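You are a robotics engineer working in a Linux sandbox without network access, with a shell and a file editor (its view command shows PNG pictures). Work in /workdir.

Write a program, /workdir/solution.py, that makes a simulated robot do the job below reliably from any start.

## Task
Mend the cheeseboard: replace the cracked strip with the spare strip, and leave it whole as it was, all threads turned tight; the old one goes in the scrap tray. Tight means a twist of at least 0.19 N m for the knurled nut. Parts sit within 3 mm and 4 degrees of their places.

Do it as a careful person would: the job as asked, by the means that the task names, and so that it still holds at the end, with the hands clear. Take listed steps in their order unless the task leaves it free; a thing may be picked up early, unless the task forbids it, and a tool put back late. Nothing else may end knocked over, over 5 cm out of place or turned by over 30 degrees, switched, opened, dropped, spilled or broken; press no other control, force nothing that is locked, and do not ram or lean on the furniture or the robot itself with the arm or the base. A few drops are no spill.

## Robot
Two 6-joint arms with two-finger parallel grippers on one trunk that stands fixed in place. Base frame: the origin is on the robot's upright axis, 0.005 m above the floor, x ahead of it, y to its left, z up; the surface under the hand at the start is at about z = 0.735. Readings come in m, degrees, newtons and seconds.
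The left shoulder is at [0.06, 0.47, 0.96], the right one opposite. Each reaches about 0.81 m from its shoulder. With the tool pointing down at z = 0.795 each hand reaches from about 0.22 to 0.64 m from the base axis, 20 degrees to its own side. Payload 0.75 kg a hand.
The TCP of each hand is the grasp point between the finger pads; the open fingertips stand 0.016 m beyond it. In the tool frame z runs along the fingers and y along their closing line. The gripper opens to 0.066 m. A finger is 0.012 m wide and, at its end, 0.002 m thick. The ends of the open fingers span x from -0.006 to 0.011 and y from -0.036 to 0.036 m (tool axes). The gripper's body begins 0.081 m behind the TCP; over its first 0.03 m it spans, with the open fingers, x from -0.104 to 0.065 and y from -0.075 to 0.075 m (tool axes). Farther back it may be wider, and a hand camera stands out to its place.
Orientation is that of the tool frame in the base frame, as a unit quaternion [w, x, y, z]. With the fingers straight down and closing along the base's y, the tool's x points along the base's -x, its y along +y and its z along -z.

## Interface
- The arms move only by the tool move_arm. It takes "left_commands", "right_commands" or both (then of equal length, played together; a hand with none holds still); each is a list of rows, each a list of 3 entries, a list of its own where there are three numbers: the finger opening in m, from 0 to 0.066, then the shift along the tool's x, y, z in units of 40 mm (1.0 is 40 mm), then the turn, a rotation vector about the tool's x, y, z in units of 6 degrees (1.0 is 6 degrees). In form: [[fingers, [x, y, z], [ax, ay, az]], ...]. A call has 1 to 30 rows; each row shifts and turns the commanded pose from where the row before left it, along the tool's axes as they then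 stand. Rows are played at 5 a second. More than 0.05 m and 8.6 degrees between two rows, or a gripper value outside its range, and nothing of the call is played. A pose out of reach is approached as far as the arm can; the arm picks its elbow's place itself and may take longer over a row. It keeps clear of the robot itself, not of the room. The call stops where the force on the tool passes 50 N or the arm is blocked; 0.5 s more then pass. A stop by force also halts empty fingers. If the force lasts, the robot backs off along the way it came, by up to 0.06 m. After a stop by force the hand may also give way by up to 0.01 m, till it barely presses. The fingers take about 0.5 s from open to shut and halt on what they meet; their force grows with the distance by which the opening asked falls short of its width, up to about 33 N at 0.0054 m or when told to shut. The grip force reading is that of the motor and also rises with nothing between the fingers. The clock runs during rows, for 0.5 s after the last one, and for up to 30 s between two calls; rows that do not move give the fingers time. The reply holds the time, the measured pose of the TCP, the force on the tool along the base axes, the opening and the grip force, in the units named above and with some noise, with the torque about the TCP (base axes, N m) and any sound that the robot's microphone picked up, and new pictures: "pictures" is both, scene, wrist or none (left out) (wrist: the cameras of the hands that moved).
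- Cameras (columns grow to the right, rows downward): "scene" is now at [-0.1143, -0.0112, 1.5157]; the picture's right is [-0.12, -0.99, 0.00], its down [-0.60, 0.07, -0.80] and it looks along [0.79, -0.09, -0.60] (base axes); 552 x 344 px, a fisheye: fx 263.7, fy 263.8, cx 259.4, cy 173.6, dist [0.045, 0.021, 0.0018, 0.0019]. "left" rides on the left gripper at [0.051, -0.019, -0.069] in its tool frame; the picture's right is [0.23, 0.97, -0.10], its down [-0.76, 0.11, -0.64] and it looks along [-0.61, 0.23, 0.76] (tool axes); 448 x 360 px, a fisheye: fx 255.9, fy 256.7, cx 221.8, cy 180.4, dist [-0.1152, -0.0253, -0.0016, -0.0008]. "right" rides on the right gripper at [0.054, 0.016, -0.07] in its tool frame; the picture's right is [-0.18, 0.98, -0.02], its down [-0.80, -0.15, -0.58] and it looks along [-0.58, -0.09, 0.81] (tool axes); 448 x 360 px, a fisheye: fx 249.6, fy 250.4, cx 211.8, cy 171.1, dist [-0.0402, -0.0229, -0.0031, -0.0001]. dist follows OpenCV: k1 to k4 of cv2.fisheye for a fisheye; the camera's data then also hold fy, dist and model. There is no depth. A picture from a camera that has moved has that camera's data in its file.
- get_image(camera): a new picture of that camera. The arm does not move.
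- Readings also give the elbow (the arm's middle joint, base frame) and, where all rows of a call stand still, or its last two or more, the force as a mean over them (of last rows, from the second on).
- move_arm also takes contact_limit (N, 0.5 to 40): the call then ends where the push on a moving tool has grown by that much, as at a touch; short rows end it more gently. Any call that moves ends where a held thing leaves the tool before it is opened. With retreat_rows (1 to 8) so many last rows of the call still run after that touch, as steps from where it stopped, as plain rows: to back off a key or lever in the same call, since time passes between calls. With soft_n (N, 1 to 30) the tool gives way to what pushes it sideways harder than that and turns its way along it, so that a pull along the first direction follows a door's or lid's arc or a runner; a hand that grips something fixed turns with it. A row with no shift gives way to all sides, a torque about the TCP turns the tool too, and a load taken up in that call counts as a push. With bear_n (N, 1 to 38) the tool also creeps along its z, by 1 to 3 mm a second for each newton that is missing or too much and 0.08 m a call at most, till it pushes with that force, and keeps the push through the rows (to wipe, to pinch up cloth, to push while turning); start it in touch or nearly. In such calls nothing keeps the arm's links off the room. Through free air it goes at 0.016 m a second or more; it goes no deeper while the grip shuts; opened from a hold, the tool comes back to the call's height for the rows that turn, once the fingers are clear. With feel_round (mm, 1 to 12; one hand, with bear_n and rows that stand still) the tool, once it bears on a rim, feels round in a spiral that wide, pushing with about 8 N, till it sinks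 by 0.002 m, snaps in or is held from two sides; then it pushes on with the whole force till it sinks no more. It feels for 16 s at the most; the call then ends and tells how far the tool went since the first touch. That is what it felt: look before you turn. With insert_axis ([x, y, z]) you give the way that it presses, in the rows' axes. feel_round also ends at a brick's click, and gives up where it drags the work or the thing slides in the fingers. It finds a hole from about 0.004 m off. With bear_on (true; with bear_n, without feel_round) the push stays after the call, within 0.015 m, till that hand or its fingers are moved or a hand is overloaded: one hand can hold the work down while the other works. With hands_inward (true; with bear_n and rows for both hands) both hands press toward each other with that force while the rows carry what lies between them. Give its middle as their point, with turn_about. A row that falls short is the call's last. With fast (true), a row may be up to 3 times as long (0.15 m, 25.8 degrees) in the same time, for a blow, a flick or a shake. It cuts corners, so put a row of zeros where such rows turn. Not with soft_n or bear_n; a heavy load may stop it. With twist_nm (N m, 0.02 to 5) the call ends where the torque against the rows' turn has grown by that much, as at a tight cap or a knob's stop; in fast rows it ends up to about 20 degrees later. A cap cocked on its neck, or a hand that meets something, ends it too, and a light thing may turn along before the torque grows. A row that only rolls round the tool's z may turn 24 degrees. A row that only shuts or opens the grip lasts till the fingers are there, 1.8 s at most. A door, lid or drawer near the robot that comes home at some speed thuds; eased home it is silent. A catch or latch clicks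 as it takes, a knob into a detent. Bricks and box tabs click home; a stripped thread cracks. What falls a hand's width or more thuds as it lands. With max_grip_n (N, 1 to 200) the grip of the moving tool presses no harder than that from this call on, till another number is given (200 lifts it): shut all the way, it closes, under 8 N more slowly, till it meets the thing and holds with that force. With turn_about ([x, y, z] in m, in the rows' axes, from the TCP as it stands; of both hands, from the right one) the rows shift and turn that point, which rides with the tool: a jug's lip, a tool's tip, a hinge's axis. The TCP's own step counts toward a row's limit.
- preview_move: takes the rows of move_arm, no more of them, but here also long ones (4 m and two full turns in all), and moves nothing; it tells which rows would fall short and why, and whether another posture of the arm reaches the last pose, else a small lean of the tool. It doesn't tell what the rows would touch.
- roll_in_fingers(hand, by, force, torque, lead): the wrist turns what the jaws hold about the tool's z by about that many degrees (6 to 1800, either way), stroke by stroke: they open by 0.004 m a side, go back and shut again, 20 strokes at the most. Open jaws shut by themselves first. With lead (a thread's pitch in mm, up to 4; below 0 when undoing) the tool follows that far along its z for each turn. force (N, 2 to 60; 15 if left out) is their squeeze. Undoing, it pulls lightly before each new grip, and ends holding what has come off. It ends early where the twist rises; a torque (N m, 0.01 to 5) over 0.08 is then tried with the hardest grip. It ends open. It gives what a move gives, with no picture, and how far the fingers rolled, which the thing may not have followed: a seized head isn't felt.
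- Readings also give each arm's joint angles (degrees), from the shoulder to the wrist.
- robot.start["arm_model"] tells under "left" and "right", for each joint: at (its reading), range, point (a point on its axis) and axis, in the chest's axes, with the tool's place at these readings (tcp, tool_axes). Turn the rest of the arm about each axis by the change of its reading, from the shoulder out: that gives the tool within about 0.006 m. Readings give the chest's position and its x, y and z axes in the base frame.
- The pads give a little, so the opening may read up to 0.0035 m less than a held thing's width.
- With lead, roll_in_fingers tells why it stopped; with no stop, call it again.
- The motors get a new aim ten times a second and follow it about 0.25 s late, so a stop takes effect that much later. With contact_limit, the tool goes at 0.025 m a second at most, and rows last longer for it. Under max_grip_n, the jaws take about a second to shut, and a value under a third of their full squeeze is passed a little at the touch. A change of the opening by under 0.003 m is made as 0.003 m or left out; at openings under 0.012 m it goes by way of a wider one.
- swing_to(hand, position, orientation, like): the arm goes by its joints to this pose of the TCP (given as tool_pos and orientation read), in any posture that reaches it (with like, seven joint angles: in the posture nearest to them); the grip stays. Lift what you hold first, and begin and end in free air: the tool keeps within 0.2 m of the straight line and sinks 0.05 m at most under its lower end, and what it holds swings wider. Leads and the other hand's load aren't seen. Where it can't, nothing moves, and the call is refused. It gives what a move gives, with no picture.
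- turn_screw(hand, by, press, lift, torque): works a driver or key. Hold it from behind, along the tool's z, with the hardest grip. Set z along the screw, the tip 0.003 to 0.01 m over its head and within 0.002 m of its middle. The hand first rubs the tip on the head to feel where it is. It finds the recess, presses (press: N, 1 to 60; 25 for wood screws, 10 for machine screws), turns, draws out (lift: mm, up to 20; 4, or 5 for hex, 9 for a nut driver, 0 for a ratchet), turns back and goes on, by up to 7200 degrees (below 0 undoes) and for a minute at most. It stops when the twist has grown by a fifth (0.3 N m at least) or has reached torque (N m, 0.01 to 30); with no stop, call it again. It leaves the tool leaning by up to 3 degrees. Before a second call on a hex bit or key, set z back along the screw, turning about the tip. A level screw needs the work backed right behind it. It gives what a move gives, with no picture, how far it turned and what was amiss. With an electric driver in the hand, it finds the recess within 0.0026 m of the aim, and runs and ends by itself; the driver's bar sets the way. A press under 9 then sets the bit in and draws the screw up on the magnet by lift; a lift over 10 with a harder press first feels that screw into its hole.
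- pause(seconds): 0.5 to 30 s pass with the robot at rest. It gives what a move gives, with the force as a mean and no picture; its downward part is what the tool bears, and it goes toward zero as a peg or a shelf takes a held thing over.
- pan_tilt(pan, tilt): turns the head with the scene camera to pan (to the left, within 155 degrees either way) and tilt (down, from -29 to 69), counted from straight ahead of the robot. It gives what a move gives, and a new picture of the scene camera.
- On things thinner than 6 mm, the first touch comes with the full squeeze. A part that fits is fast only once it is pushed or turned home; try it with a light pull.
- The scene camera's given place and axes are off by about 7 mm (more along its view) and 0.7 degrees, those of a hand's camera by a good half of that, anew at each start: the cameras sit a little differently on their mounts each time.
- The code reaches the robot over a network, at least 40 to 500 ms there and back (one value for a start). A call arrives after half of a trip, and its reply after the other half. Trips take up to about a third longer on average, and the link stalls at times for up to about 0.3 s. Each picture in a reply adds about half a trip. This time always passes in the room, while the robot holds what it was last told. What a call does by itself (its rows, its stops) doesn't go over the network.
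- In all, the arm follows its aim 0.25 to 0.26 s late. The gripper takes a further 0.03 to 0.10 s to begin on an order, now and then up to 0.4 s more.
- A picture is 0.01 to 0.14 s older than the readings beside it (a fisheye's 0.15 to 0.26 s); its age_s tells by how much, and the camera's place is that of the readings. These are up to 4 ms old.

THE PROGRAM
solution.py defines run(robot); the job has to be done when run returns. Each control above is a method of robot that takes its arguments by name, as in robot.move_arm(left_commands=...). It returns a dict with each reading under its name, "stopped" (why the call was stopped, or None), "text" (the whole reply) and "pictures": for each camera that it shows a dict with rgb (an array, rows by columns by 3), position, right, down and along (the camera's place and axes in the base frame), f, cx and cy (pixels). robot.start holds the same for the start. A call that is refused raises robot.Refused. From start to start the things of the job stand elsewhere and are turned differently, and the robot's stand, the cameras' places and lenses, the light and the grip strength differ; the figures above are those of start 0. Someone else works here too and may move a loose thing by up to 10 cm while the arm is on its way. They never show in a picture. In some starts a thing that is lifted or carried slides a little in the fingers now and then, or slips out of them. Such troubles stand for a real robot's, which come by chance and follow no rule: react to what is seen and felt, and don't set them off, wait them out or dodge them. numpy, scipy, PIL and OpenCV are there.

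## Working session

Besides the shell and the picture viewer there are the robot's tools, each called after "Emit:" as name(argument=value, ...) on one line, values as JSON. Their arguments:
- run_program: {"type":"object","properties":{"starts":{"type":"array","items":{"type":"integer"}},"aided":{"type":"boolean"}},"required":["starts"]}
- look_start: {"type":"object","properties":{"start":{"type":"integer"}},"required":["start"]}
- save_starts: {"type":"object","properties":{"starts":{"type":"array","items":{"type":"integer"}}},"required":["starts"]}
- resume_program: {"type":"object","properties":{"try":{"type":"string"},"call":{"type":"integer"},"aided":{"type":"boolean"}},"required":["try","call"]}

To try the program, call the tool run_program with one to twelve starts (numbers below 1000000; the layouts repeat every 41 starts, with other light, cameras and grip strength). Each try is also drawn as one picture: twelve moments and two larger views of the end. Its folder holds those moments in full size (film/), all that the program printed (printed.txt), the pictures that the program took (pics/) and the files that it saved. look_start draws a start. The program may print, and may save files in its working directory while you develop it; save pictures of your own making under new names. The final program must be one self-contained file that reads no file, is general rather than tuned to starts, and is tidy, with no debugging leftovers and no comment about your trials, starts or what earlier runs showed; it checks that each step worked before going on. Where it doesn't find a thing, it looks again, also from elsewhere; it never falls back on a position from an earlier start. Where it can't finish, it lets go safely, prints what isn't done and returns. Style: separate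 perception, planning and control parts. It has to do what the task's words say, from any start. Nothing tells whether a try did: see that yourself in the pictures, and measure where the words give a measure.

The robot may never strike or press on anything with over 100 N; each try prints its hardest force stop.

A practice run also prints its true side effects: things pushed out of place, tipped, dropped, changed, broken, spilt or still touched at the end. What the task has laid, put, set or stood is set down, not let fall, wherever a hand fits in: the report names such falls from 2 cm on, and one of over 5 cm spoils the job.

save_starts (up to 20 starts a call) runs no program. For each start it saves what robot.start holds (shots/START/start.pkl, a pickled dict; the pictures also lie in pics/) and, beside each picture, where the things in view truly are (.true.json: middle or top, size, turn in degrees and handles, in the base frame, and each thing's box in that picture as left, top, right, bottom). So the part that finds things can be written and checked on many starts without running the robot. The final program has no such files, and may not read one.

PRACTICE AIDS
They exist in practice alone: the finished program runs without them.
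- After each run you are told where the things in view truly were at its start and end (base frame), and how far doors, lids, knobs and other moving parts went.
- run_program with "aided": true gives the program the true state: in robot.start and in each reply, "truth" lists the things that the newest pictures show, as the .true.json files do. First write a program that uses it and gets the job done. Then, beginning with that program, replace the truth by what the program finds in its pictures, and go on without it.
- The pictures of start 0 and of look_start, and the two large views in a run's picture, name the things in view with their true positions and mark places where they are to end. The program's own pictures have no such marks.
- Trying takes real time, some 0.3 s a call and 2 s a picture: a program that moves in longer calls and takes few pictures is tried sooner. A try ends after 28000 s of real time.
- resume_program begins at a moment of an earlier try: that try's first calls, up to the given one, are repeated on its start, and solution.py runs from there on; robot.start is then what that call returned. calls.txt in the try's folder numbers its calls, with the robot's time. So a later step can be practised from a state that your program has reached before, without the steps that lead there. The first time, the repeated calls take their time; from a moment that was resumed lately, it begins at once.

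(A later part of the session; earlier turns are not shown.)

Emit:
run_program(starts=[182,183,184,185,186,187,188,189,190,191], aided=false)

```text
start 182: the program ran to its end; ended at 1338 s after 662 calls; force stops 0; side effects: none; picture: runs/050_start182/film.png
truly, at the start (base frame, m): rod strip middle [0.427, 0.109, 0.847], turned -96.0 degrees; padauk board strip middle [0.427, 0.109, 0.789], turned -96.0 degrees; maple board strip middle [0.427, 0.109, 0.809], turned -96.0 degrees; spare strip middle [0.516, 0.397, 0.767], turned -96.0 degrees; maple board strip middle [0.427, 0.109, 0.875], turned -96.0 degrees; handle strip middle [0.427, 0.109, 0.91], turned -96.0 degrees; knurled nut middle [0.434, 0.184, 0.939], turned -96.0 degrees; knurled nut middle [0.419, 0.035, 0.939], turned -96.0 degrees; cracked strip middle [0.427, 0.109, 0.842], turned -96.0 degrees; scrap tray top [0.372, -0.203, 0.742], turned -98.0 degrees; scrap tray middle [0.372, -0.203, 0.758], turned -98.0 degrees; board cradle middle [0.427, 0.109, 0.755], turned -96.0 degrees; repair parts board middle [0.426, 0.406, 0.745], turned -96.0 degrees
truly, at the end (base frame, m): rod strip middle [0.427, 0.109, 0.847], turned -96.0 degrees; padauk board strip middle [0.427, 0.109, 0.789], turned -96.0 degrees; maple board strip middle [0.427, 0.109, 0.809], turned -96.0 degrees; spare strip middle [0.427, 0.109, 0.842], turned -96.0 degrees; maple board strip middle [0.426, 0.109, 0.875], turned -96.0 degrees; handle strip middle [0.426, 0.109, 0.91], turned -96.0 degrees; knurled nut middle [0.434, 0.184, 0.939], turned 128.0 degrees; knurled nut middle [0.419, 0.035, 0.939], turned -36.0 degrees; cracked strip middle [0.372, -0.203, 0.762], turned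 -98.0 degrees; scrap tray top [0.372, -0.203, 0.742], turned -98.0 degrees; scrap tray middle [0.372, -0.203, 0.758], turned -98.0 degrees; repair parts board middle [0.426, 0.406, 0.745], turned -96.0 degrees; board cradle middle [0.427, 0.109, 0.755], turned -96.0 degrees
The near nut is tight, at 0.33 N m.
The far nut is tight, at 0.35 N m.
The board is mended and the cracked strip is in the tray.

start 183: the program ran to its end; ended at 1825 s after 872 calls; force stops 0; side effects: none; picture: runs/050_start183/film.png
truly, at the start (base frame, m): rod strip middle [0.424, 0.059, 0.856], turned -88.0 degrees; padauk board strip middle [0.424, 0.059, 0.799], turned -88.0 degrees; maple board strip middle [0.424, 0.059, 0.818], turned -88.0 degrees; spare strip middle [0.471, 0.356, 0.778], turned -88.0 degrees; maple board strip middle [0.424, 0.059, 0.883], turned -88.0 degrees; handle strip middle [0.424, 0.059, 0.917], turned -88.0 degrees; knurled nut middle [0.422, 0.132, 0.946], turned -88.0 degrees; knurled nut middle [0.427, -0.014, 0.946], turned -88.0 degrees; cracked strip middle [0.424, 0.059, 0.851], turned -88.0 degrees; scrap tray top [0.461, -0.233, 0.753], turned -62.0 degrees; board cradle middle [0.424, 0.059, 0.766], turned -88.0 degrees; repair parts board middle [0.42, 0.344, 0.757], turned -85.0 degrees; scrap tray middle [0.461, -0.233, 0.769], turned -62.0 degrees
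truly, at the end (base frame, m): rod strip middle [0.423, 0.061, 0.856], turned -89.0 degrees; padauk board strip middle [0.423, 0.061, 0.799], turned -89.0 degrees; maple board strip middle [0.423, 0.061, 0.818], turned -89.0 degrees; spare strip middle [0.422, 0.061, 0.851], turned -89.0 degrees; maple board strip middle [0.422, 0.06, 0.883], turned -89.0 degrees; handle strip middle [0.422, 0.061, 0.917], turned -89.0 degrees; knurled nut middle [0.421, 0.134, 0.945], turned 127.0 degrees; knurled nut middle [0.424, -0.012, 0.945], turned -165.0 degrees; cracked strip middle [0.461, -0.232, 0.773], turned -61.0 degrees; scrap tray top [0.461, -0.233, 0.753], turned -62.0 degrees; repair parts board middle [0.42, 0.343, 0.757], turned -85.0 degrees; scrap tray middle [0.461, -0.233, 0.769], turned -62.0 degrees
Trying again, as the handle slipped out.
Trying again, as the near nut slipped out.
The near nut is tight, at 0.50 N m.
The far nut is tight, at 0.34 N m.
The board is mended and the cracked strip is in the tray.

start 184: the program ran to its end; ended at 1984 s after 915 calls; force stops 0; side effects: none; picture: runs/050_start184/film.png
truly, at the start (base frame, m): rod strip middle [0.442, 0.036, 0.841], turned -88.0 degrees; padauk board strip middle [0.442, 0.036, 0.785], turned -88.0 degrees; maple board strip middle [0.442, 0.036, 0.804], turned -88.0 degrees; spare strip middle [0.487, 0.333, 0.764], turned -88.0 degrees; maple board strip middle [0.442, 0.036, 0.868], turned -88.0 degrees; handle strip middle [0.442, 0.036, 0.902], turned -88.0 degrees; knurled nut middle [0.439, 0.108, 0.93], turned -88.0 degrees; knurled nut middle [0.445, -0.037, 0.93], turned -88.0 degrees; cracked strip middle [0.442, 0.036, 0.836], turned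 -88.0 degrees; scrap tray top [0.451, -0.255, 0.74], turned -82.0 degrees; board cradle middle [0.442, 0.036, 0.752], turned -88.0 degrees; repair parts board middle [0.4, 0.329, 0.743], turned -88.0 degrees; scrap tray middle [0.451, -0.255, 0.755], turned -82.0 degrees
truly, at the end (base frame, m): rod strip middle [0.442, 0.036, 0.841], turned -88.0 degrees; padauk board strip middle [0.442, 0.037, 0.785], turned -88.0 degrees; maple board strip middle [0.443, 0.037, 0.804], turned -88.0 degrees; spare strip middle [0.442, 0.036, 0.836], turned -88.0 degrees; maple board strip middle [0.442, 0.037, 0.868], turned -88.0 degrees; handle strip middle [0.442, 0.037, 0.902], turned -88.0 degrees; knurled nut middle [0.44, 0.109, 0.93], turned 95.0 degrees; knurled nut middle [0.445, -0.036, 0.93], turned -144.0 degrees; cracked strip middle [0.453, -0.253, 0.759], turned -83.0 degrees; scrap tray top [0.451, -0.255, 0.74], turned -83.0 degrees; repair parts board middle [0.4, 0.329, 0.743], turned -88.0 degrees; scrap tray middle [0.451, -0.255, 0.755], turned -83.0 degrees
Trying again, as the cradle is not seen in its place.
The near nut is tight, at 0.39 N m.
The far nut is tight, at 0.44 N m.
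The board is mended and the cracked strip is in the tray.

start 185: the program ran to its end; ended at 1283 s after 603 calls; force stops 0; side effects: none; picture: runs/050_start185/film.png
truly, at the start (base frame, m): rod strip middle [0.447, 0.157, 0.853], turned -87.0 degrees; padauk board strip middle [0.447, 0.157, 0.796], turned -87.0 degrees; maple board strip middle [0.447, 0.157, 0.815], turned -87.0 degrees; spare strip middle [0.491, 0.455, 0.774], turned -87.0 degrees; maple board strip middle [0.447, 0.157, 0.88], turned -87.0 degrees; handle strip middle [0.447, 0.157, 0.915], turned -87.0 degrees; knurled nut middle [0.444, 0.231, 0.944], turned -87.0 degrees; knurled nut middle [0.451, 0.084, 0.944], turned -87.0 degrees; cracked strip middle [0.447, 0.157, 0.848], turned -87.0 degrees; scrap tray top [0.376, -0.165, 0.749], turned -100.0 degrees; repair parts board middle [0.367, 0.465, 0.753], turned -96.0 degrees; scrap tray middle [0.376, -0.165, 0.765], turned -100.0 degrees; board cradle middle [0.447, 0.157, 0.762], turned -87.0 degrees
truly, at the end (base frame, m): rod strip middle [0.447, 0.157, 0.853], turned -87.0 degrees; padauk board strip middle [0.447, 0.158, 0.796], turned -87.0 degrees; maple board strip middle [0.447, 0.158, 0.815], turned -87.0 degrees; spare strip middle [0.447, 0.157, 0.848], turned -87.0 degrees; maple board strip middle [0.447, 0.157, 0.88], turned -87.0 degrees; handle strip middle [0.447, 0.157, 0.914], turned -87.0 degrees; knurled nut middle [0.444, 0.231, 0.943], turned -76.0 degrees; knurled nut middle [0.451, 0.084, 0.943], turned -22.0 degrees; cracked strip middle [0.376, -0.163, 0.769], turned -101.0 degrees; scrap tray top [0.376, -0.165, 0.749], turned -100.0 degrees; scrap tray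 middle [0.376, -0.165, 0.765], turned -100.0 degrees; repair parts board middle [0.369, 0.464, 0.753], turned -96.0 degrees; board cradle middle [0.447, 0.157, 0.762], turned -87.0 degrees
The near nut is tight, at 0.41 N m.
The far nut is tight, at 0.44 N m.
The board is mended and the cracked strip is in the tray.

start 186: the program ran to its end; ended at 1445 s after 671 calls; force stops 0; side effects: none; picture: runs/050_start186/film.png
truly, at the start (base frame, m): rod strip middle [0.368, 0.077, 0.851], turned -95.0 degrees; padauk board strip middle [0.368, 0.077, 0.794], turned -95.0 degrees; maple board strip middle [0.368, 0.077, 0.813], turned -95.0 degrees; spare strip middle [0.45, 0.366, 0.773], turned -95.0 degrees; maple board strip middle [0.368, 0.077, 0.877], turned -95.0 degrees; handle strip middle [0.368, 0.077, 0.911], turned -95.0 degrees; knurled nut middle [0.374, 0.149, 0.94], turned -95.0 degrees; knurled nut middle [0.362, 0.004, 0.94], turned -95.0 degrees; cracked strip middle [0.368, 0.077, 0.845], turned -95.0 degrees; scrap tray top [0.338, -0.224, 0.748], turned -85.0 degrees; board cradle middle [0.368, 0.077, 0.761], turned -95.0 degrees; repair parts board middle [0.363, 0.373, 0.752], turned -95.0 degrees; scrap tray middle [0.338, -0.224, 0.764], turned -85.0 degrees; leaflet middle [0.623, -0.018, 0.877], turned -83.0 degrees
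truly, at the end (base frame, m): rod strip middle [0.368, 0.077, 0.851], turned -95.0 degrees; padauk board strip middle [0.368, 0.077, 0.794], turned -95.0 degrees; maple board strip middle [0.368, 0.077, 0.813], turned -95.0 degrees; spare strip middle [0.368, 0.077, 0.845], turned -95.0 degrees; maple board strip middle [0.368, 0.077, 0.877], turned -95.0 degrees; handle strip middle [0.368, 0.077, 0.911], turned -95.0 degrees; knurled nut middle [0.375, 0.149, 0.94], turned -26.0 degrees; knurled nut middle [0.362, 0.004, 0.94], turned 85.0 degrees; cracked strip middle [0.338, -0.222, 0.768], turned -85.0 degrees; scrap tray top [0.338, -0.224, 0.748], turned -85.0 degrees; scrap tray middle [0.338, -0.224, 0.764], turned -85.0 degrees; repair parts board middle [0.364, 0.373, 0.752], turned -95.0 degrees; board cradle middle [0.368, 0.077, 0.761], turned -95.0 degrees
The near nut is tight, at 0.35 N m.
The far nut is tight, at 0.43 N m.
The board is mended and the cracked strip is in the tray.

start 187: the program ran to its end; ended at 1596 s after 806 calls; force stops 0; side effects: none; picture: runs/050_start187/film.png
truly, at the start (base frame, m): rod strip middle [0.418, 0.096, 0.85], turned -86.0 degrees; padauk board strip middle [0.418, 0.096, 0.794], turned -86.0 degrees; maple board strip middle [0.418, 0.096, 0.813], turned -86.0 degrees; spare strip middle [0.452, 0.395, 0.773], turned -86.0 degrees; maple board strip middle [0.418, 0.096, 0.876], turned -86.0 degrees; handle strip middle [0.418, 0.096, 0.91], turned -86.0 degrees; knurled nut middle [0.413, 0.168, 0.938], turned -86.0 degrees; knurled nut middle [0.424, 0.025, 0.938], turned -86.0 degrees; cracked strip middle [0.418, 0.096, 0.845], turned -86.0 degrees; scrap tray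 top [0.464, -0.194, 0.749], turned -82.0 degrees; board cradle middle [0.418, 0.096, 0.761], turned -86.0 degrees; repair parts board middle [0.367, 0.388, 0.752], turned -86.0 degrees; scrap tray middle [0.464, -0.194, 0.764], turned -82.0 degrees
truly, at the end (base frame, m): rod strip middle [0.418, 0.097, 0.85], turned -86.0 degrees; padauk board strip middle [0.418, 0.097, 0.794], turned -86.0 degrees; maple board strip middle [0.418, 0.097, 0.813], turned -86.0 degrees; spare strip middle [0.419, 0.097, 0.844], turned -86.0 degrees; maple board strip middle [0.419, 0.096, 0.876], turned -86.0 degrees; handle strip middle [0.418, 0.097, 0.909], turned -86.0 degrees; knurled nut middle [0.413, 0.168, 0.938], turned 173.0 degrees; knurled nut middle [0.423, 0.025, 0.938], turned -141.0 degrees; cracked strip middle [0.463, -0.191, 0.768], turned -82.0 degrees; scrap tray top [0.464, -0.194, 0.749], turned -82.0 degrees; repair parts board middle [0.367, 0.388, 0.752], turned -86.0 degrees; scrap tray middle [0.464, -0.194, 0.764], turned -82.0 degrees; board cradle middle [0.418, 0.096, 0.761], turned -86.0 degrees
The near nut is tight, at 0.37 N m.
The far nut is tight, at 0.40 N m.
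The board is mended and the cracked strip is in the tray.

start 188: the program ran to its end; ended at 1738 s after 891 calls; force stops 0; side effects: none; picture: runs/050_start188/film.png
truly, at the start (base frame, m): rod strip middle [0.456, 0.058, 0.846], turned -86.0 degrees; padauk board strip middle [0.456, 0.058, 0.786], turned -86.0 degrees; maple board strip middle [0.456, 0.058, 0.807], turned -86.0 degrees; spare strip middle [0.5, 0.357, 0.763], turned -86.0 degrees; maple board strip middle [0.456, 0.058, 0.875], turned -86.0 degrees; handle strip middle [0.456, 0.058, 0.912], turned -86.0 degrees; knurled nut middle [0.451, 0.136, 0.942], turned -86.0 degrees; knurled nut middle [0.461, -0.019, 0.942], turned -86.0 degrees; cracked strip middle [0.456, 0.058, 0.841], turned -86.0 degrees; scrap tray top [0.503, -0.262, 0.737], turned -85.0 degrees; board cradle middle [0.456, 0.058, 0.75], turned -86.0 degrees; scrap tray middle [0.503, -0.262, 0.754], turned -85.0 degrees; repair parts board middle [0.406, 0.351, 0.74], turned -86.0 degrees
truly, at the end (base frame, m): rod strip middle [0.456, 0.059, 0.846], turned -86.0 degrees; padauk board strip middle [0.456, 0.059, 0.786], turned -86.0 degrees; maple board strip middle [0.456, 0.059, 0.807], turned -86.0 degrees; spare strip middle [0.455, 0.058, 0.841], turned -86.0 degrees; maple board strip middle [0.456, 0.059, 0.875], turned -86.0 degrees; handle strip middle [0.456, 0.059, 0.912], turned -86.0 degrees; knurled nut middle [0.451, 0.137, 0.942], turned 13.0 degrees; knurled nut middle [0.46, -0.019, 0.942], turned -78.0 degrees; cracked strip middle [0.502, -0.26, 0.758], turned -86.0 degrees; scrap tray top [0.503, -0.262, 0.737], turned -85.0 degrees; repair parts board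 middle [0.407, 0.351, 0.74], turned -86.0 degrees; scrap tray middle [0.503, -0.262, 0.754], turned -85.0 degrees
The near nut is tight, at 0.46 N m.
The far nut is tight, at 0.39 N m.
The board is mended and the cracked strip is in the tray.

start 189: the program ran to its end; ended at 1579 s after 785 calls; force stops 0; side effects: none; picture: runs/050_start189/film.png
truly, at the start (base frame, m): rod strip middle [0.441, 0.088, 0.854], turned -84.0 degrees; padauk board strip middle [0.441, 0.088, 0.796], turned -84.0 degrees; maple board strip middle [0.441, 0.088, 0.816], turned -84.0 degrees; spare strip middle [0.471, 0.387, 0.775], turned -84.0 degrees; maple board strip middle [0.441, 0.088, 0.881], turned -84.0 degrees; handle strip middle [0.441, 0.088, 0.916], turned -84.0 degrees; knurled nut middle [0.434, 0.162, 0.945], turned -84.0 degrees; knurled nut middle [0.448, 0.014, 0.945], turned -84.0 degrees; cracked strip middle [0.441, 0.088, 0.849], turned -84.0 degrees; scrap tray top [0.362, -0.248, 0.75], turned -91.0 degrees; scrap tray middle [0.362, -0.248, 0.766], turned -91.0 degrees; board cradle middle [0.441, 0.088, 0.763], turned -84.0 degrees; repair parts board middle [0.418, 0.369, 0.754], turned -84.0 degrees
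truly, at the end (base frame, m): rod strip middle [0.441, 0.088, 0.854], turned -85.0 degrees; padauk board strip middle [0.441, 0.088, 0.796], turned -85.0 degrees; maple board strip middle [0.441, 0.088, 0.816], turned -85.0 degrees; spare strip middle [0.441, 0.088, 0.849], turned -85.0 degrees; maple board strip middle [0.441, 0.088, 0.881], turned -84.0 degrees; handle strip middle [0.441, 0.088, 0.916], turned -85.0 degrees; knurled nut middle [0.434, 0.162, 0.945], turned -20.0 degrees; knurled nut middle [0.448, 0.014, 0.945], turned 2.0 degrees; cracked strip middle [0.368, -0.246, 0.77], turned -92.0 degrees; scrap tray top [0.364, -0.246, 0.75], turned -91.0 degrees; scrap tray middle [0.364, -0.246, 0.766], turned -91.0 degrees; repair parts board middle [0.418, 0.369, 0.754], turned -84.0 degrees; board cradle middle [0.441, 0.088, 0.763], turned -84.0 degrees
The near nut is tight, at 0.52 N m.
The far nut is tight, at 0.44 N m.
The board is mended and the cracked strip is in the tray.

start 190: the program ran to its end; ended at 1879 s after 971 calls; force stops 0; side effects: none; picture: runs/050_start190/film.png
truly, at the start (base frame, m): rod strip middle [0.436, 0.039, 0.858], turned -92.0 degrees; padauk board strip middle [0.436, 0.039, 0.8], turned -92.0 degrees; maple board strip middle [0.436, 0.039, 0.82], turned -92.0 degrees; spare strip middle [0.505, 0.332, 0.778], turned -92.0 degrees; maple board strip middle [0.436, 0.039, 0.886], turned -92.0 degrees; handle strip middle [0.436, 0.039, 0.921], turned -92.0 degrees; knurled nut middle [0.438, 0.114, 0.95], turned -92.0 degrees; knurled nut middle [0.433, -0.036, 0.95], turned -92.0 degrees; cracked strip middle [0.436, 0.039, 0.853], turned -92.0 degrees; scrap tray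 top [0.35, -0.286, 0.753], turned -111.0 degrees; board cradle middle [0.436, 0.039, 0.767], turned -92.0 degrees; scrap tray middle [0.35, -0.286, 0.77], turned -111.0 degrees; repair parts board middle [0.415, 0.335, 0.757], turned -92.0 degrees
truly, at the end (base frame, m): rod strip middle [0.436, 0.039, 0.858], turned -92.0 degrees; padauk board strip middle [0.435, 0.039, 0.8], turned -92.0 degrees; maple board strip middle [0.435, 0.039, 0.82], turned -92.0 degrees; spare strip middle [0.435, 0.039, 0.853], turned -92.0 degrees; maple board strip middle [0.435, 0.039, 0.886], turned -92.0 degrees; handle strip middle [0.435, 0.039, 0.921], turned -92.0 degrees; knurled nut middle [0.438, 0.114, 0.95], turned -68.0 degrees; knurled nut middle [0.433, -0.035, 0.95], turned 40.0 degrees; cracked strip middle [0.349, -0.286, 0.773], turned -112.0 degrees; scrap tray top [0.35, -0.286, 0.753], turned -111.0 degrees; scrap tray middle [0.35, -0.286, 0.77], turned -111.0 degrees; repair parts board middle [0.414, 0.335, 0.757], turned -92.0 degrees
Trying again, as the maple is not seen in its place.
The near nut is tight, at 0.40 N m.
The far nut is tight, at 0.36 N m.
The board is mended and the cracked strip is in the tray.

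start 191: the program ran to its end; ended at 1166 s after 582 calls; force stops 0; side effects: none; picture: runs/050_start191/film.png
truly, at the start (base frame, m): rod strip middle [0.407, 0.207, 0.855], turned -85.0 degrees; padauk board strip middle [0.407, 0.207, 0.796], turned -85.0 degrees; maple board strip middle [0.407, 0.207, 0.817], turned -85.0 degrees; spare strip middle [0.444, 0.506, 0.774], turned -85.0 degrees; maple board strip middle [0.407, 0.207, 0.883], turned -85.0 degrees; handle strip middle [0.407, 0.207, 0.918], turned -85.0 degrees; knurled nut middle [0.401, 0.282, 0.948], turned -85.0 degrees; knurled nut middle [0.413, 0.132, 0.948], turned -85.0 degrees; cracked strip middle [0.407, 0.207, 0.85], turned -85.0 degrees; scrap tray top [0.45, -0.091, 0.749], turned -88.0 degrees; board cradle middle [0.407, 0.207, 0.762], turned -85.0 degrees
truly, at the end (base frame, m): rod strip middle [0.407, 0.207, 0.855], turned -86.0 degrees; padauk board strip middle [0.407, 0.207, 0.796], turned -86.0 degrees; maple board strip middle [0.407, 0.207, 0.817], turned -86.0 degrees; spare strip middle [0.407, 0.206, 0.85], turned -86.0 degrees; maple board strip middle [0.407, 0.207, 0.883], turned -85.0 degrees; handle strip middle [0.407, 0.207, 0.918], turned -85.0 degrees; knurled nut middle [0.401, 0.282, 0.948], turned -40.0 degrees; knurled nut middle [0.413, 0.131, 0.948], turned 95.0 degrees; cracked strip middle [0.452, -0.086, 0.769], turned -88.0 degrees; scrap tray top [0.45, -0.091, 0.749], turned -88.0 degrees; board cradle middle [0.407, 0.207, 0.762], turned -85.0 degrees; repair parts board middle [0.354, 0.499, 0.753], turned -85.0 degrees; scrap tray middle [0.45, -0.091, 0.765], turned -88.0 degrees
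The near nut is tight, at 0.34 N m.
The far nut is tight, at 0.35 N m.
The board is mended and the cracked strip is in the tray.
```

View /workdir/runs/050_start183/film.png

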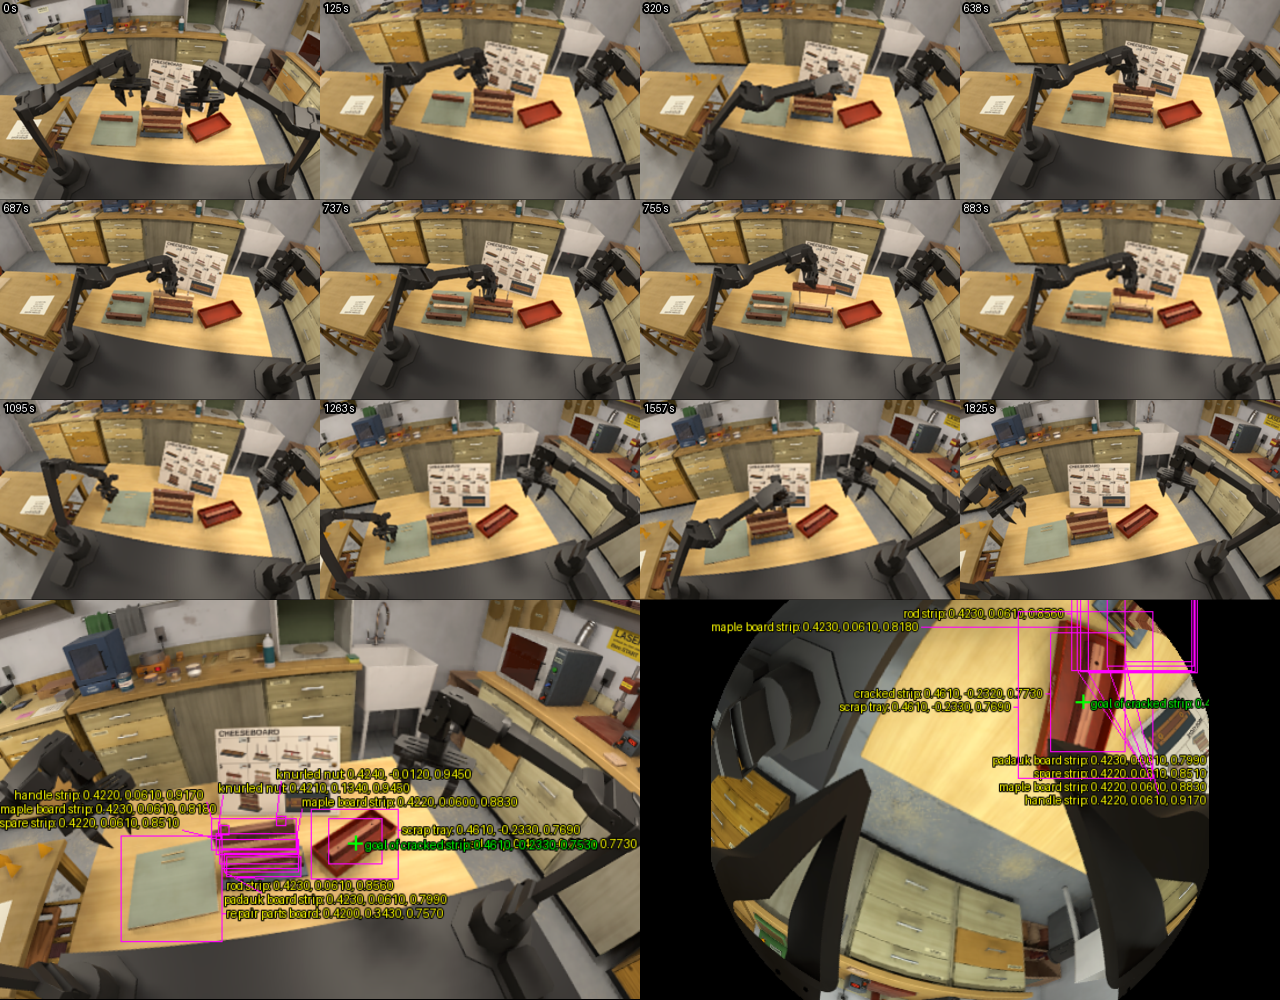

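```bash
cd /workdir; cut -c1-200 v/mockall.txt; cmp solution.py v/final_c.py && echo same; grep -nE "open\(|pickle|self\.note|self\.dbg|truth|imwrite" solution.py | head; grep -n "^import\|^from" solution.py; sed -n 1,14p solution.py
```

```text
40
same
7:import contextlib
8:import copy
9:import functools
10:import itertools
12:import cv2
13:import numpy as np
14:from scipy.spatial import cKDTree
15:from scipy.spatial.transform import Rotation
"""Mend the cheeseboard: swap the cracked strip for the spare and tighten both nuts.

The file has five parts: geometry, perception, planning, control and the job itself.
Lengths are in metres and angles in radians unless a name says otherwise.
"""

import contextlib
import copy
import functools
import itertools

import cv2
import numpy as np
from scipy.spatial import cKDTree
```

Emit:
run_program(starts=[197,199,200,201,203,205,209,213,219,220], aided=false)

```text
start 197: the program ran to its end; ended at 5636 s after 1980 calls; force stops 0; side effects: none; picture: runs/051_start197/film.png
truly, at the start (base frame, m): rod strip middle [0.479, 0.146, 0.845], turned -86.0 degrees; padauk board strip middle [0.479, 0.146, 0.784], turned -86.0 degrees; maple board strip middle [0.479, 0.146, 0.805], turned -86.0 degrees; spare strip middle [0.524, 0.445, 0.761], turned -86.0 degrees; maple board strip middle [0.479, 0.146, 0.874], turned -86.0 degrees; handle strip middle [0.479, 0.146, 0.911], turned -86.0 degrees; knurled nut middle [0.474, 0.225, 0.942], turned -86.0 degrees; knurled nut middle [0.484, 0.068, 0.942], turned -86.0 degrees; cracked strip middle [0.479, 0.146, 0.84], turned -86.0 degrees; scrap tray top [0.359, -0.12, 0.735], turned -82.0 degrees; scrap tray middle [0.359, -0.12, 0.752], turned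 -82.0 degrees; board cradle middle [0.479, 0.146, 0.749], turned -86.0 degrees; repair parts board middle [0.491, 0.455, 0.739], turned -99.0 degrees
truly, at the end (base frame, m): rod strip middle [0.52, 0.116, 0.773], turned 43.0 degrees; padauk board strip middle [0.56, 0.071, 0.765], turned 43.0 degrees; maple board strip middle [0.546, 0.087, 0.768], turned 43.0 degrees; spare strip middle [0.523, 0.112, 0.772], turned 43.0 degrees; maple board strip middle [0.5, 0.138, 0.777], turned 43.0 degrees; handle strip middle [0.476, 0.165, 0.782], turned 43.0 degrees; knurled nut middle [0.399, 0.135, 0.798], turned 48.0 degrees; knurled nut middle [0.508, 0.245, 0.774], turned 70.0 degrees; cracked strip middle [0.323, -0.124, 0.756], turned -68.0 degrees; scrap tray top [0.322, -0.128, 0.735], turned -67.0 degrees; scrap tray middle [0.322, -0.128, 0.752], turned -67.0 degrees
The near nut is tight, at 0.39 N m.
Trying again, as the left arm cannot follow a path.
Trying again, as the far nut slipped out.
Trying again, as the cradle is not seen in its place.
Trying again, as the cradle is not seen in its place.
Trying again, as the far nut slipped out.
Trying again, as cannot find the cradle, far nut.
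Trying again, as cannot find the cradle, far nut.
Trying again, as cannot find the cradle, far nut.
Trying again, as cannot find the cradle, far nut.
Stopped, as cannot find the cradle, far nut. Not done: fit nut (far nut), inspect (cracked).

start 199: the program ran to its end; ended at 1367 s after 668 calls; force stops 0; side effects: none; picture: runs/051_start199/film.png
truly, at the start (base frame, m): rod strip middle [0.344, 0.127, 0.851], turned -88.0 degrees; padauk board strip middle [0.344, 0.127, 0.789], turned -88.0 degrees; maple board strip middle [0.344, 0.127, 0.81], turned -88.0 degrees; spare strip middle [0.4, 0.424, 0.765], turned -88.0 degrees; maple board strip middle [0.344, 0.127, 0.881], turned -88.0 degrees; handle strip middle [0.344, 0.127, 0.918], turned -88.0 degrees; knurled nut middle [0.341, 0.207, 0.949], turned -88.0 degrees; knurled nut middle [0.346, 0.047, 0.949], turned -88.0 degrees; cracked strip middle [0.344, 0.127, 0.845], turned -88.0 degrees; scrap tray top [0.392, -0.185, 0.738], turned -69.0 degrees; board cradle middle [0.344, 0.127, 0.752], turned -88.0 degrees; leaflet middle [0.602, 0.22, 0.867], turned -96.0 degrees; scrap tray middle [0.392, -0.185, 0.755], turned -69.0 degrees; repair parts board middle [0.304, 0.421, 0.742], turned -88.0 degrees
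truly, at the end (base frame, m): rod strip middle [0.344, 0.127, 0.851], turned -88.0 degrees; padauk board strip middle [0.343, 0.127, 0.789], turned -88.0 degrees; maple board strip middle [0.343, 0.127, 0.81], turned -88.0 degrees; spare strip middle [0.344, 0.126, 0.845], turned -88.0 degrees; maple board strip middle [0.344, 0.126, 0.88], turned -88.0 degrees; handle strip middle [0.344, 0.126, 0.918], turned -88.0 degrees; knurled nut middle [0.341, 0.207, 0.949], turned 12.0 degrees; knurled nut middle [0.346, 0.047, 0.949], turned -68.0 degrees; cracked strip middle [0.397, -0.184, 0.76], turned -69.0 degrees; scrap tray top [0.396, -0.186, 0.738], turned -70.0 degrees; repair parts board middle [0.304, 0.421, 0.742], turned -88.0 degrees; scrap tray middle [0.396, -0.186, 0.755], turned -70.0 degrees; board cradle middle [0.344, 0.127, 0.752], turned -88.0 degrees; leaflet middle [0.602, 0.22, 0.867], turned -96.0 degrees
The near nut is tight, at 0.38 N m.
The far nut is tight, at 0.38 N m.
The board is mended and the cracked strip is in the tray.

start 200: the program ran to its end; ended at 1648 s after 821 calls; force stops 0; side effects: none; picture: runs/051_start200/film.png
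truly, at the start (base frame, m): rod strip middle [0.482, 0.09, 0.841], turned -94.0 degrees; padauk board strip middle [0.482, 0.09, 0.783], turned -94.0 degrees; maple board strip middle [0.482, 0.09, 0.803], turned -94.0 degrees; spare strip middle [0.56, 0.381, 0.762], turned -94.0 degrees; maple board strip middle [0.482, 0.09, 0.869], turned -94.0 degrees; handle strip middle [0.482, 0.09, 0.904], turned -94.0 degrees; knurled nut middle [0.487, 0.165, 0.933], turned -94.0 degrees; knurled nut middle [0.478, 0.016, 0.933], turned -94.0 degrees; cracked strip middle [0.482, 0.09, 0.836], turned -94.0 degrees; scrap tray top [0.333, -0.21, 0.737], turned -100.0 degrees; scrap tray middle [0.333, -0.21, 0.753], turned -100.0 degrees; board cradle middle [0.482, 0.09, 0.75], turned -94.0 degrees; repair parts board middle [0.471, 0.387, 0.74], turned -94.0 degrees
truly, at the end (base frame, m): rod strip middle [0.482, 0.091, 0.841], turned -94.0 degrees; padauk board strip middle [0.482, 0.09, 0.783], turned -94.0 degrees; maple board strip middle [0.483, 0.09, 0.803], turned -94.0 degrees; spare strip middle [0.482, 0.091, 0.836], turned -94.0 degrees; maple board strip middle [0.482, 0.09, 0.869], turned -94.0 degrees; handle strip middle [0.482, 0.091, 0.903], turned -94.0 degrees; knurled nut middle [0.487, 0.165, 0.933], turned -8.0 degrees; knurled nut middle [0.478, 0.016, 0.933], turned 164.0 degrees; cracked strip middle [0.336, -0.21, 0.757], turned -100.0 degrees; scrap tray top [0.333, -0.21, 0.737], turned -100.0 degrees; scrap tray middle [0.333, -0.21, 0.753], turned -100.0 degrees; repair parts board middle [0.471, 0.387, 0.74], turned -94.0 degrees
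The near nut is tight, at 0.37 N m.
The far nut is tight, at 0.38 N m.
The board is mended and the cracked strip is in the tray.

start 201: the program ran to its end; ended at 1840 s after 909 calls; force stops 0; side effects: none; picture: runs/051_start201/film.png
truly, at the start (base frame, m): rod strip middle [0.44, 0.058, 0.85], turned -85.0 degrees; padauk board strip middle [0.44, 0.058, 0.795], turned -85.0 degrees; maple board strip middle [0.44, 0.058, 0.814], turned -85.0 degrees; spare strip middle [0.466, 0.357, 0.774], turned -85.0 degrees; maple board strip middle [0.44, 0.058, 0.876], turned -85.0 degrees; handle strip middle [0.44, 0.058, 0.908], turned -85.0 degrees; knurled nut middle [0.433, 0.128, 0.936], turned -85.0 degrees; knurled nut middle [0.446, -0.012, 0.936], turned -85.0 degrees; cracked strip middle [0.44, 0.058, 0.845], turned -85.0 degrees; scrap tray top [0.375, -0.268, 0.751], turned -94.0 degrees; scrap tray middle [0.375, -0.268, 0.766], turned -94.0 degrees; board cradle middle [0.44, 0.058, 0.763], turned -85.0 degrees; repair parts board middle [0.419, 0.363, 0.754], turned -99.0 degrees
truly, at the end (base frame, m): rod strip middle [0.439, 0.058, 0.85], turned -85.0 degrees; padauk board strip middle [0.44, 0.057, 0.795], turned -85.0 degrees; maple board strip middle [0.439, 0.057, 0.814], turned -85.0 degrees; spare strip middle [0.439, 0.057, 0.845], turned -85.0 degrees; maple board strip middle [0.439, 0.057, 0.876], turned -85.0 degrees; handle strip middle [0.439, 0.058, 0.908], turned -85.0 degrees; knurled nut middle [0.433, 0.128, 0.936], turned 10.0 degrees; knurled nut middle [0.446, -0.012, 0.936], turned 91.0 degrees; cracked strip middle [0.379, -0.268, 0.77], turned -94.0 degrees; scrap tray top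 [0.375, -0.268, 0.751], turned -94.0 degrees; scrap tray middle [0.375, -0.268, 0.766], turned -94.0 degrees; repair parts board middle [0.419, 0.362, 0.754], turned -99.0 degrees
The near nut is tight, at 0.34 N m.
The far nut is tight, at 0.37 N m.
The board is mended and the cracked strip is in the tray.

start 203: the program ran to its end; ended at 1435 s after 685 calls; force stops 0; side effects: none; picture: runs/051_start203/film.png
truly, at the start (base frame, m): rod strip middle [0.373, 0.111, 0.84], turned -90.0 degrees; padauk board strip middle [0.373, 0.111, 0.784], turned -90.0 degrees; maple board strip middle [0.373, 0.111, 0.804], turned -90.0 degrees; spare strip middle [0.428, 0.406, 0.764], turned -90.0 degrees; maple board strip middle [0.373, 0.111, 0.866], turned -90.0 degrees; handle strip middle [0.373, 0.111, 0.9], turned -90.0 degrees; knurled nut middle [0.373, 0.183, 0.928], turned -90.0 degrees; knurled nut middle [0.373, 0.04, 0.928], turned -90.0 degrees; cracked strip middle [0.373, 0.111, 0.835], turned -90.0 degrees; scrap tray top [0.452, -0.162, 0.74], turned -133.0 degrees; scrap tray middle [0.452, -0.162, 0.755], turned -133.0 degrees; board cradle middle [0.373, 0.111, 0.752], turned -90.0 degrees; repair parts board middle [0.342, 0.406, 0.743], turned -90.0 degrees; leaflet middle [0.638, 0.218, 0.869], turned -93.0 degrees
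truly, at the end (base frame, m): rod strip middle [0.373, 0.111, 0.84], turned -90.0 degrees; padauk board strip middle [0.373, 0.111, 0.784], turned -90.0 degrees; maple board strip middle [0.373, 0.111, 0.803], turned -90.0 degrees; spare strip middle [0.372, 0.111, 0.835], turned -90.0 degrees; maple board strip middle [0.373, 0.111, 0.866], turned -90.0 degrees; handle strip middle [0.373, 0.111, 0.9], turned -90.0 degrees; knurled nut middle [0.373, 0.183, 0.928], turned 166.0 degrees; knurled nut middle [0.373, 0.04, 0.928], turned 110.0 degrees; cracked strip middle [0.453, -0.162, 0.759], turned -134.0 degrees; scrap tray top [0.452, -0.162, 0.74], turned -133.0 degrees; repair parts board middle [0.341, 0.406, 0.743], turned -90.0 degrees; board cradle middle [0.373, 0.111, 0.752], turned -90.0 degrees; scrap tray middle [0.452, -0.162, 0.755], turned -133.0 degrees
Trying again, as the cracked slipped out.
Trying again, as the cracked slipped out.
Trying again, as the near nut slipped out.
The near nut is tight, at 0.33 N m.
The far nut is tight, at 0.33 N m.
The board is mended and the cracked strip is in the tray.

start 205: the program ran to its end; ended at 1746 s after 901 calls; force stops 0; side effects: none; picture: runs/051_start205/film.png
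truly, at the start (base frame, m): rod strip middle [0.503, 0.077, 0.838], turned -89.0 degrees; padauk board strip middle [0.503, 0.077, 0.783], turned -89.0 degrees; maple board strip middle [0.503, 0.077, 0.802], turned -89.0 degrees; spare strip middle [0.554, 0.373, 0.763], turned -89.0 degrees; maple board strip middle [0.503, 0.077, 0.864], turned -89.0 degrees; handle strip middle [0.503, 0.077, 0.897], turned -89.0 degrees; knurled nut middle [0.502, 0.148, 0.925], turned -89.0 degrees; knurled nut middle [0.504, 0.006, 0.925], turned -89.0 degrees; cracked strip middle [0.503, 0.077, 0.833], turned -89.0 degrees; scrap tray top [0.37, -0.196, 0.739], turned -96.0 degrees; scrap tray middle [0.37, -0.196, 0.754], turned -96.0 degrees; board cradle middle [0.503, 0.077, 0.751], turned -89.0 degrees
truly, at the end (base frame, m): rod strip middle [0.503, 0.077, 0.838], turned -89.0 degrees; padauk board strip middle [0.504, 0.078, 0.783], turned -89.0 degrees; maple board strip middle [0.504, 0.077, 0.802], turned -89.0 degrees; spare strip middle [0.504, 0.077, 0.833], turned -89.0 degrees; maple board strip middle [0.503, 0.077, 0.864], turned -89.0 degrees; handle strip middle [0.503, 0.077, 0.897], turned -89.0 degrees; knurled nut middle [0.503, 0.148, 0.925], turned 7.0 degrees; knurled nut middle [0.504, 0.007, 0.925], turned 49.0 degrees; cracked strip middle [0.369, -0.194, 0.758], turned -96.0 degrees; scrap tray top [0.37, -0.196, 0.739], turned -96.0 degrees; scrap tray middle [0.37, -0.196, 0.754], turned -96.0 degrees; repair parts board middle [0.47, 0.371, 0.742], turned -89.0 degrees
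Trying again, as the cradle is not seen in its place.
The near nut is tight, at 0.36 N m.
The far nut is tight, at 0.33 N m.
The board is mended and the cracked strip is in the tray.

start 209: the program ran to its end; ended at 1744 s after 850 calls; force stops 0; side effects: none; picture: runs/051_start209/film.png
truly, at the start (base frame, m): rod strip middle [0.416, 0.019, 0.848], turned -90.0 degrees; padauk board strip middle [0.416, 0.019, 0.788], turned -90.0 degrees; maple board strip middle [0.416, 0.019, 0.809], turned -90.0 degrees; spare strip middle [0.479, 0.314, 0.766], turned -90.0 degrees; maple board strip middle [0.416, 0.019, 0.877], turned -90.0 degrees; handle strip middle [0.416, 0.019, 0.913], turned -90.0 degrees; knurled nut middle [0.416, 0.096, 0.944], turned -90.0 degrees; knurled nut middle [0.416, -0.059, 0.944], turned -90.0 degrees; cracked strip middle [0.416, 0.019, 0.843], turned -90.0 degrees; scrap tray top [0.379, -0.298, 0.74], turned -91.0 degrees; board cradle middle [0.416, 0.019, 0.753], turned -90.0 degrees; scrap tray middle [0.379, -0.298, 0.756], turned -91.0 degrees; repair parts board middle [0.386, 0.314, 0.743], turned -90.0 degrees
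truly, at the end (base frame, m): rod strip middle [0.416, 0.019, 0.848], turned -90.0 degrees; padauk board strip middle [0.416, 0.019, 0.788], turned -90.0 degrees; maple board strip middle [0.416, 0.019, 0.809], turned -90.0 degrees; spare strip middle [0.417, 0.019, 0.843], turned -90.0 degrees; maple board strip middle [0.416, 0.018, 0.877], turned -90.0 degrees; handle strip middle [0.416, 0.019, 0.913], turned -90.0 degrees; knurled nut middle [0.416, 0.096, 0.944], turned 12.0 degrees; knurled nut middle [0.416, -0.059, 0.944], turned 24.0 degrees; cracked strip middle [0.379, -0.296, 0.76], turned -91.0 degrees; scrap tray top [0.379, -0.298, 0.74], turned -91.0 degrees; scrap tray middle [0.379, -0.298, 0.756], turned -91.0 degrees; repair parts board middle [0.386, 0.314, 0.743], turned -90.0 degrees
The near nut is tight, at 0.41 N m.
The far nut is tight, at 0.33 N m.
The board is mended and the cracked strip is in the tray.

start 213: the program ran to its end; ended at 1191 s after 597 calls; force stops 0; side effects: none; picture: runs/051_start213/film.png
truly, at the start (base frame, m): rod strip middle [0.368, 0.112, 0.837], turned -91.0 degrees; padauk board strip middle [0.368, 0.112, 0.78], turned -91.0 degrees; maple board strip middle [0.368, 0.112, 0.8], turned -91.0 degrees; spare strip middle [0.428, 0.407, 0.759], turned -91.0 degrees; maple board strip middle [0.368, 0.112, 0.864], turned -91.0 degrees; handle strip middle [0.368, 0.112, 0.898], turned -91.0 degrees; knurled nut middle [0.368, 0.185, 0.927], turned -91.0 degrees; knurled nut middle [0.367, 0.039, 0.927], turned -91.0 degrees; cracked strip middle [0.368, 0.112, 0.832], turned -91.0 degrees; scrap tray top [0.37, -0.186, 0.734], turned -97.0 degrees; scrap tray middle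 [0.37, -0.186, 0.75], turned -97.0 degrees; board cradle middle [0.368, 0.112, 0.747], turned -91.0 degrees; repair parts board middle [0.34, 0.407, 0.738], turned -91.0 degrees
truly, at the end (base frame, m): rod strip middle [0.368, 0.113, 0.837], turned -91.0 degrees; padauk board strip middle [0.367, 0.113, 0.78], turned -91.0 degrees; maple board strip middle [0.367, 0.112, 0.8], turned -91.0 degrees; spare strip middle [0.368, 0.112, 0.832], turned -91.0 degrees; maple board strip middle [0.367, 0.112, 0.864], turned -91.0 degrees; handle strip middle [0.367, 0.113, 0.898], turned -91.0 degrees; knurled nut middle [0.368, 0.186, 0.927], turned 144.0 degrees; knurled nut middle [0.367, 0.04, 0.927], turned 173.0 degrees; cracked strip middle [0.369, -0.184, 0.754], turned -97.0 degrees; scrap tray top [0.37, -0.186, 0.734], turned -97.0 degrees; repair parts board middle [0.34, 0.407, 0.738], turned -90.0 degrees; scrap tray middle [0.37, -0.186, 0.75], turned -97.0 degrees; board cradle middle [0.368, 0.112, 0.747], turned -91.0 degrees
The near nut is tight, at 0.42 N m.
The far nut is tight, at 0.37 N m.
The board is mended and the cracked strip is in the tray.

start 219: the program ran to its end; ended at 1473 s after 661 calls; force stops 0; side effects: none; picture: runs/051_start219/film.png
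truly, at the start (base frame, m): rod strip middle [0.38, 0.136, 0.853], turned -88.0 degrees; padauk board strip middle [0.38, 0.136, 0.794], turned -88.0 degrees; maple board strip middle [0.38, 0.136, 0.814], turned -88.0 degrees; spare strip middle [0.433, 0.433, 0.771], turned -88.0 degrees; maple board strip middle [0.38, 0.136, 0.882], turned -88.0 degrees; handle strip middle [0.38, 0.136, 0.918], turned -88.0 degrees; knurled nut middle [0.378, 0.213, 0.948], turned -88.0 degrees; knurled nut middle [0.382, 0.059, 0.948], turned -88.0 degrees; cracked strip middle [0.38, 0.136, 0.848], turned -88.0 degrees; scrap tray top [0.451, -0.165, 0.745], turned -96.0 degrees; board cradle middle [0.38, 0.136, 0.759], turned -88.0 degrees; scrap tray middle [0.451, -0.165, 0.762], turned -96.0 degrees
truly, at the end (base frame, m): rod strip middle [0.38, 0.136, 0.853], turned -88.0 degrees; padauk board strip middle [0.38, 0.136, 0.794], turned -89.0 degrees; maple board strip middle [0.38, 0.137, 0.814], turned -88.0 degrees; spare strip middle [0.38, 0.136, 0.848], turned -88.0 degrees; maple board strip middle [0.38, 0.136, 0.882], turned -89.0 degrees; handle strip middle [0.38, 0.136, 0.917], turned -89.0 degrees; knurled nut middle [0.378, 0.213, 0.948], turned 38.0 degrees; knurled nut middle [0.382, 0.059, 0.948], turned 109.0 degrees; cracked strip middle [0.452, -0.162, 0.766], turned -96.0 degrees; scrap tray top [0.451, -0.165, 0.745], turned -96.0 degrees; repair parts board middle [0.339, 0.426, 0.749], turned -88.0 degrees; board cradle middle [0.38, 0.136, 0.759], turned -88.0 degrees; scrap tray middle [0.451, -0.165, 0.762], turned -96.0 degrees
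The near nut is tight, at 0.38 N m.
The far nut is tight, at 0.41 N m.
The board is mended and the cracked strip is in the tray.

start 220: the program ran to its end; ended at 1373 s after 705 calls; force stops 0; side effects: none; picture: runs/051_start220/film.png
truly, at the start (base frame, m): rod strip middle [0.411, 0.137, 0.854], turned -94.0 degrees; padauk board strip middle [0.411, 0.137, 0.793], turned -94.0 degrees; maple board strip middle [0.411, 0.137, 0.814], turned -94.0 degrees; spare strip middle [0.497, 0.426, 0.77], turned -94.0 degrees; maple board strip middle [0.411, 0.137, 0.883], turned -94.0 degrees; handle strip middle [0.411, 0.137, 0.92], turned -94.0 degrees; knurled nut middle [0.417, 0.215, 0.951], turned -94.0 degrees; knurled nut middle [0.405, 0.058, 0.951], turned -94.0 degrees; cracked strip middle [0.411, 0.137, 0.849], turned -94.0 degrees; scrap tray top [0.312, -0.188, 0.743], turned -94.0 degrees; scrap tray middle [0.312, -0.188, 0.76], turned -94.0 degrees; board cradle middle [0.411, 0.137, 0.757], turned -94.0 degrees
truly, at the end (base frame, m): rod strip middle [0.411, 0.137, 0.854], turned -94.0 degrees; padauk board strip middle [0.411, 0.137, 0.793], turned -94.0 degrees; maple board strip middle [0.411, 0.137, 0.814], turned -94.0 degrees; spare strip middle [0.411, 0.136, 0.849], turned -94.0 degrees; maple board strip middle [0.411, 0.137, 0.883], turned -95.0 degrees; handle strip middle [0.412, 0.137, 0.92], turned -94.0 degrees; knurled nut middle [0.417, 0.216, 0.951], turned 66.0 degrees; knurled nut middle [0.405, 0.058, 0.951], turned 178.0 degrees; cracked strip middle [0.312, -0.185, 0.764], turned -94.0 degrees; scrap tray top [0.312, -0.188, 0.743], turned -94.0 degrees; scrap tray middle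 [0.312, -0.188, 0.76], turned -94.0 degrees; repair parts board middle [0.402, 0.433, 0.747], turned -94.0 degrees; board cradle middle [0.411, 0.137, 0.757], turned -94.0 degrees
Trying again, as the near nut is not seen in its place.
The near nut is tight, at 0.40 N m.
The far nut is tight, at 0.38 N m.
The board is mended and the cracked strip is in the tray.
```

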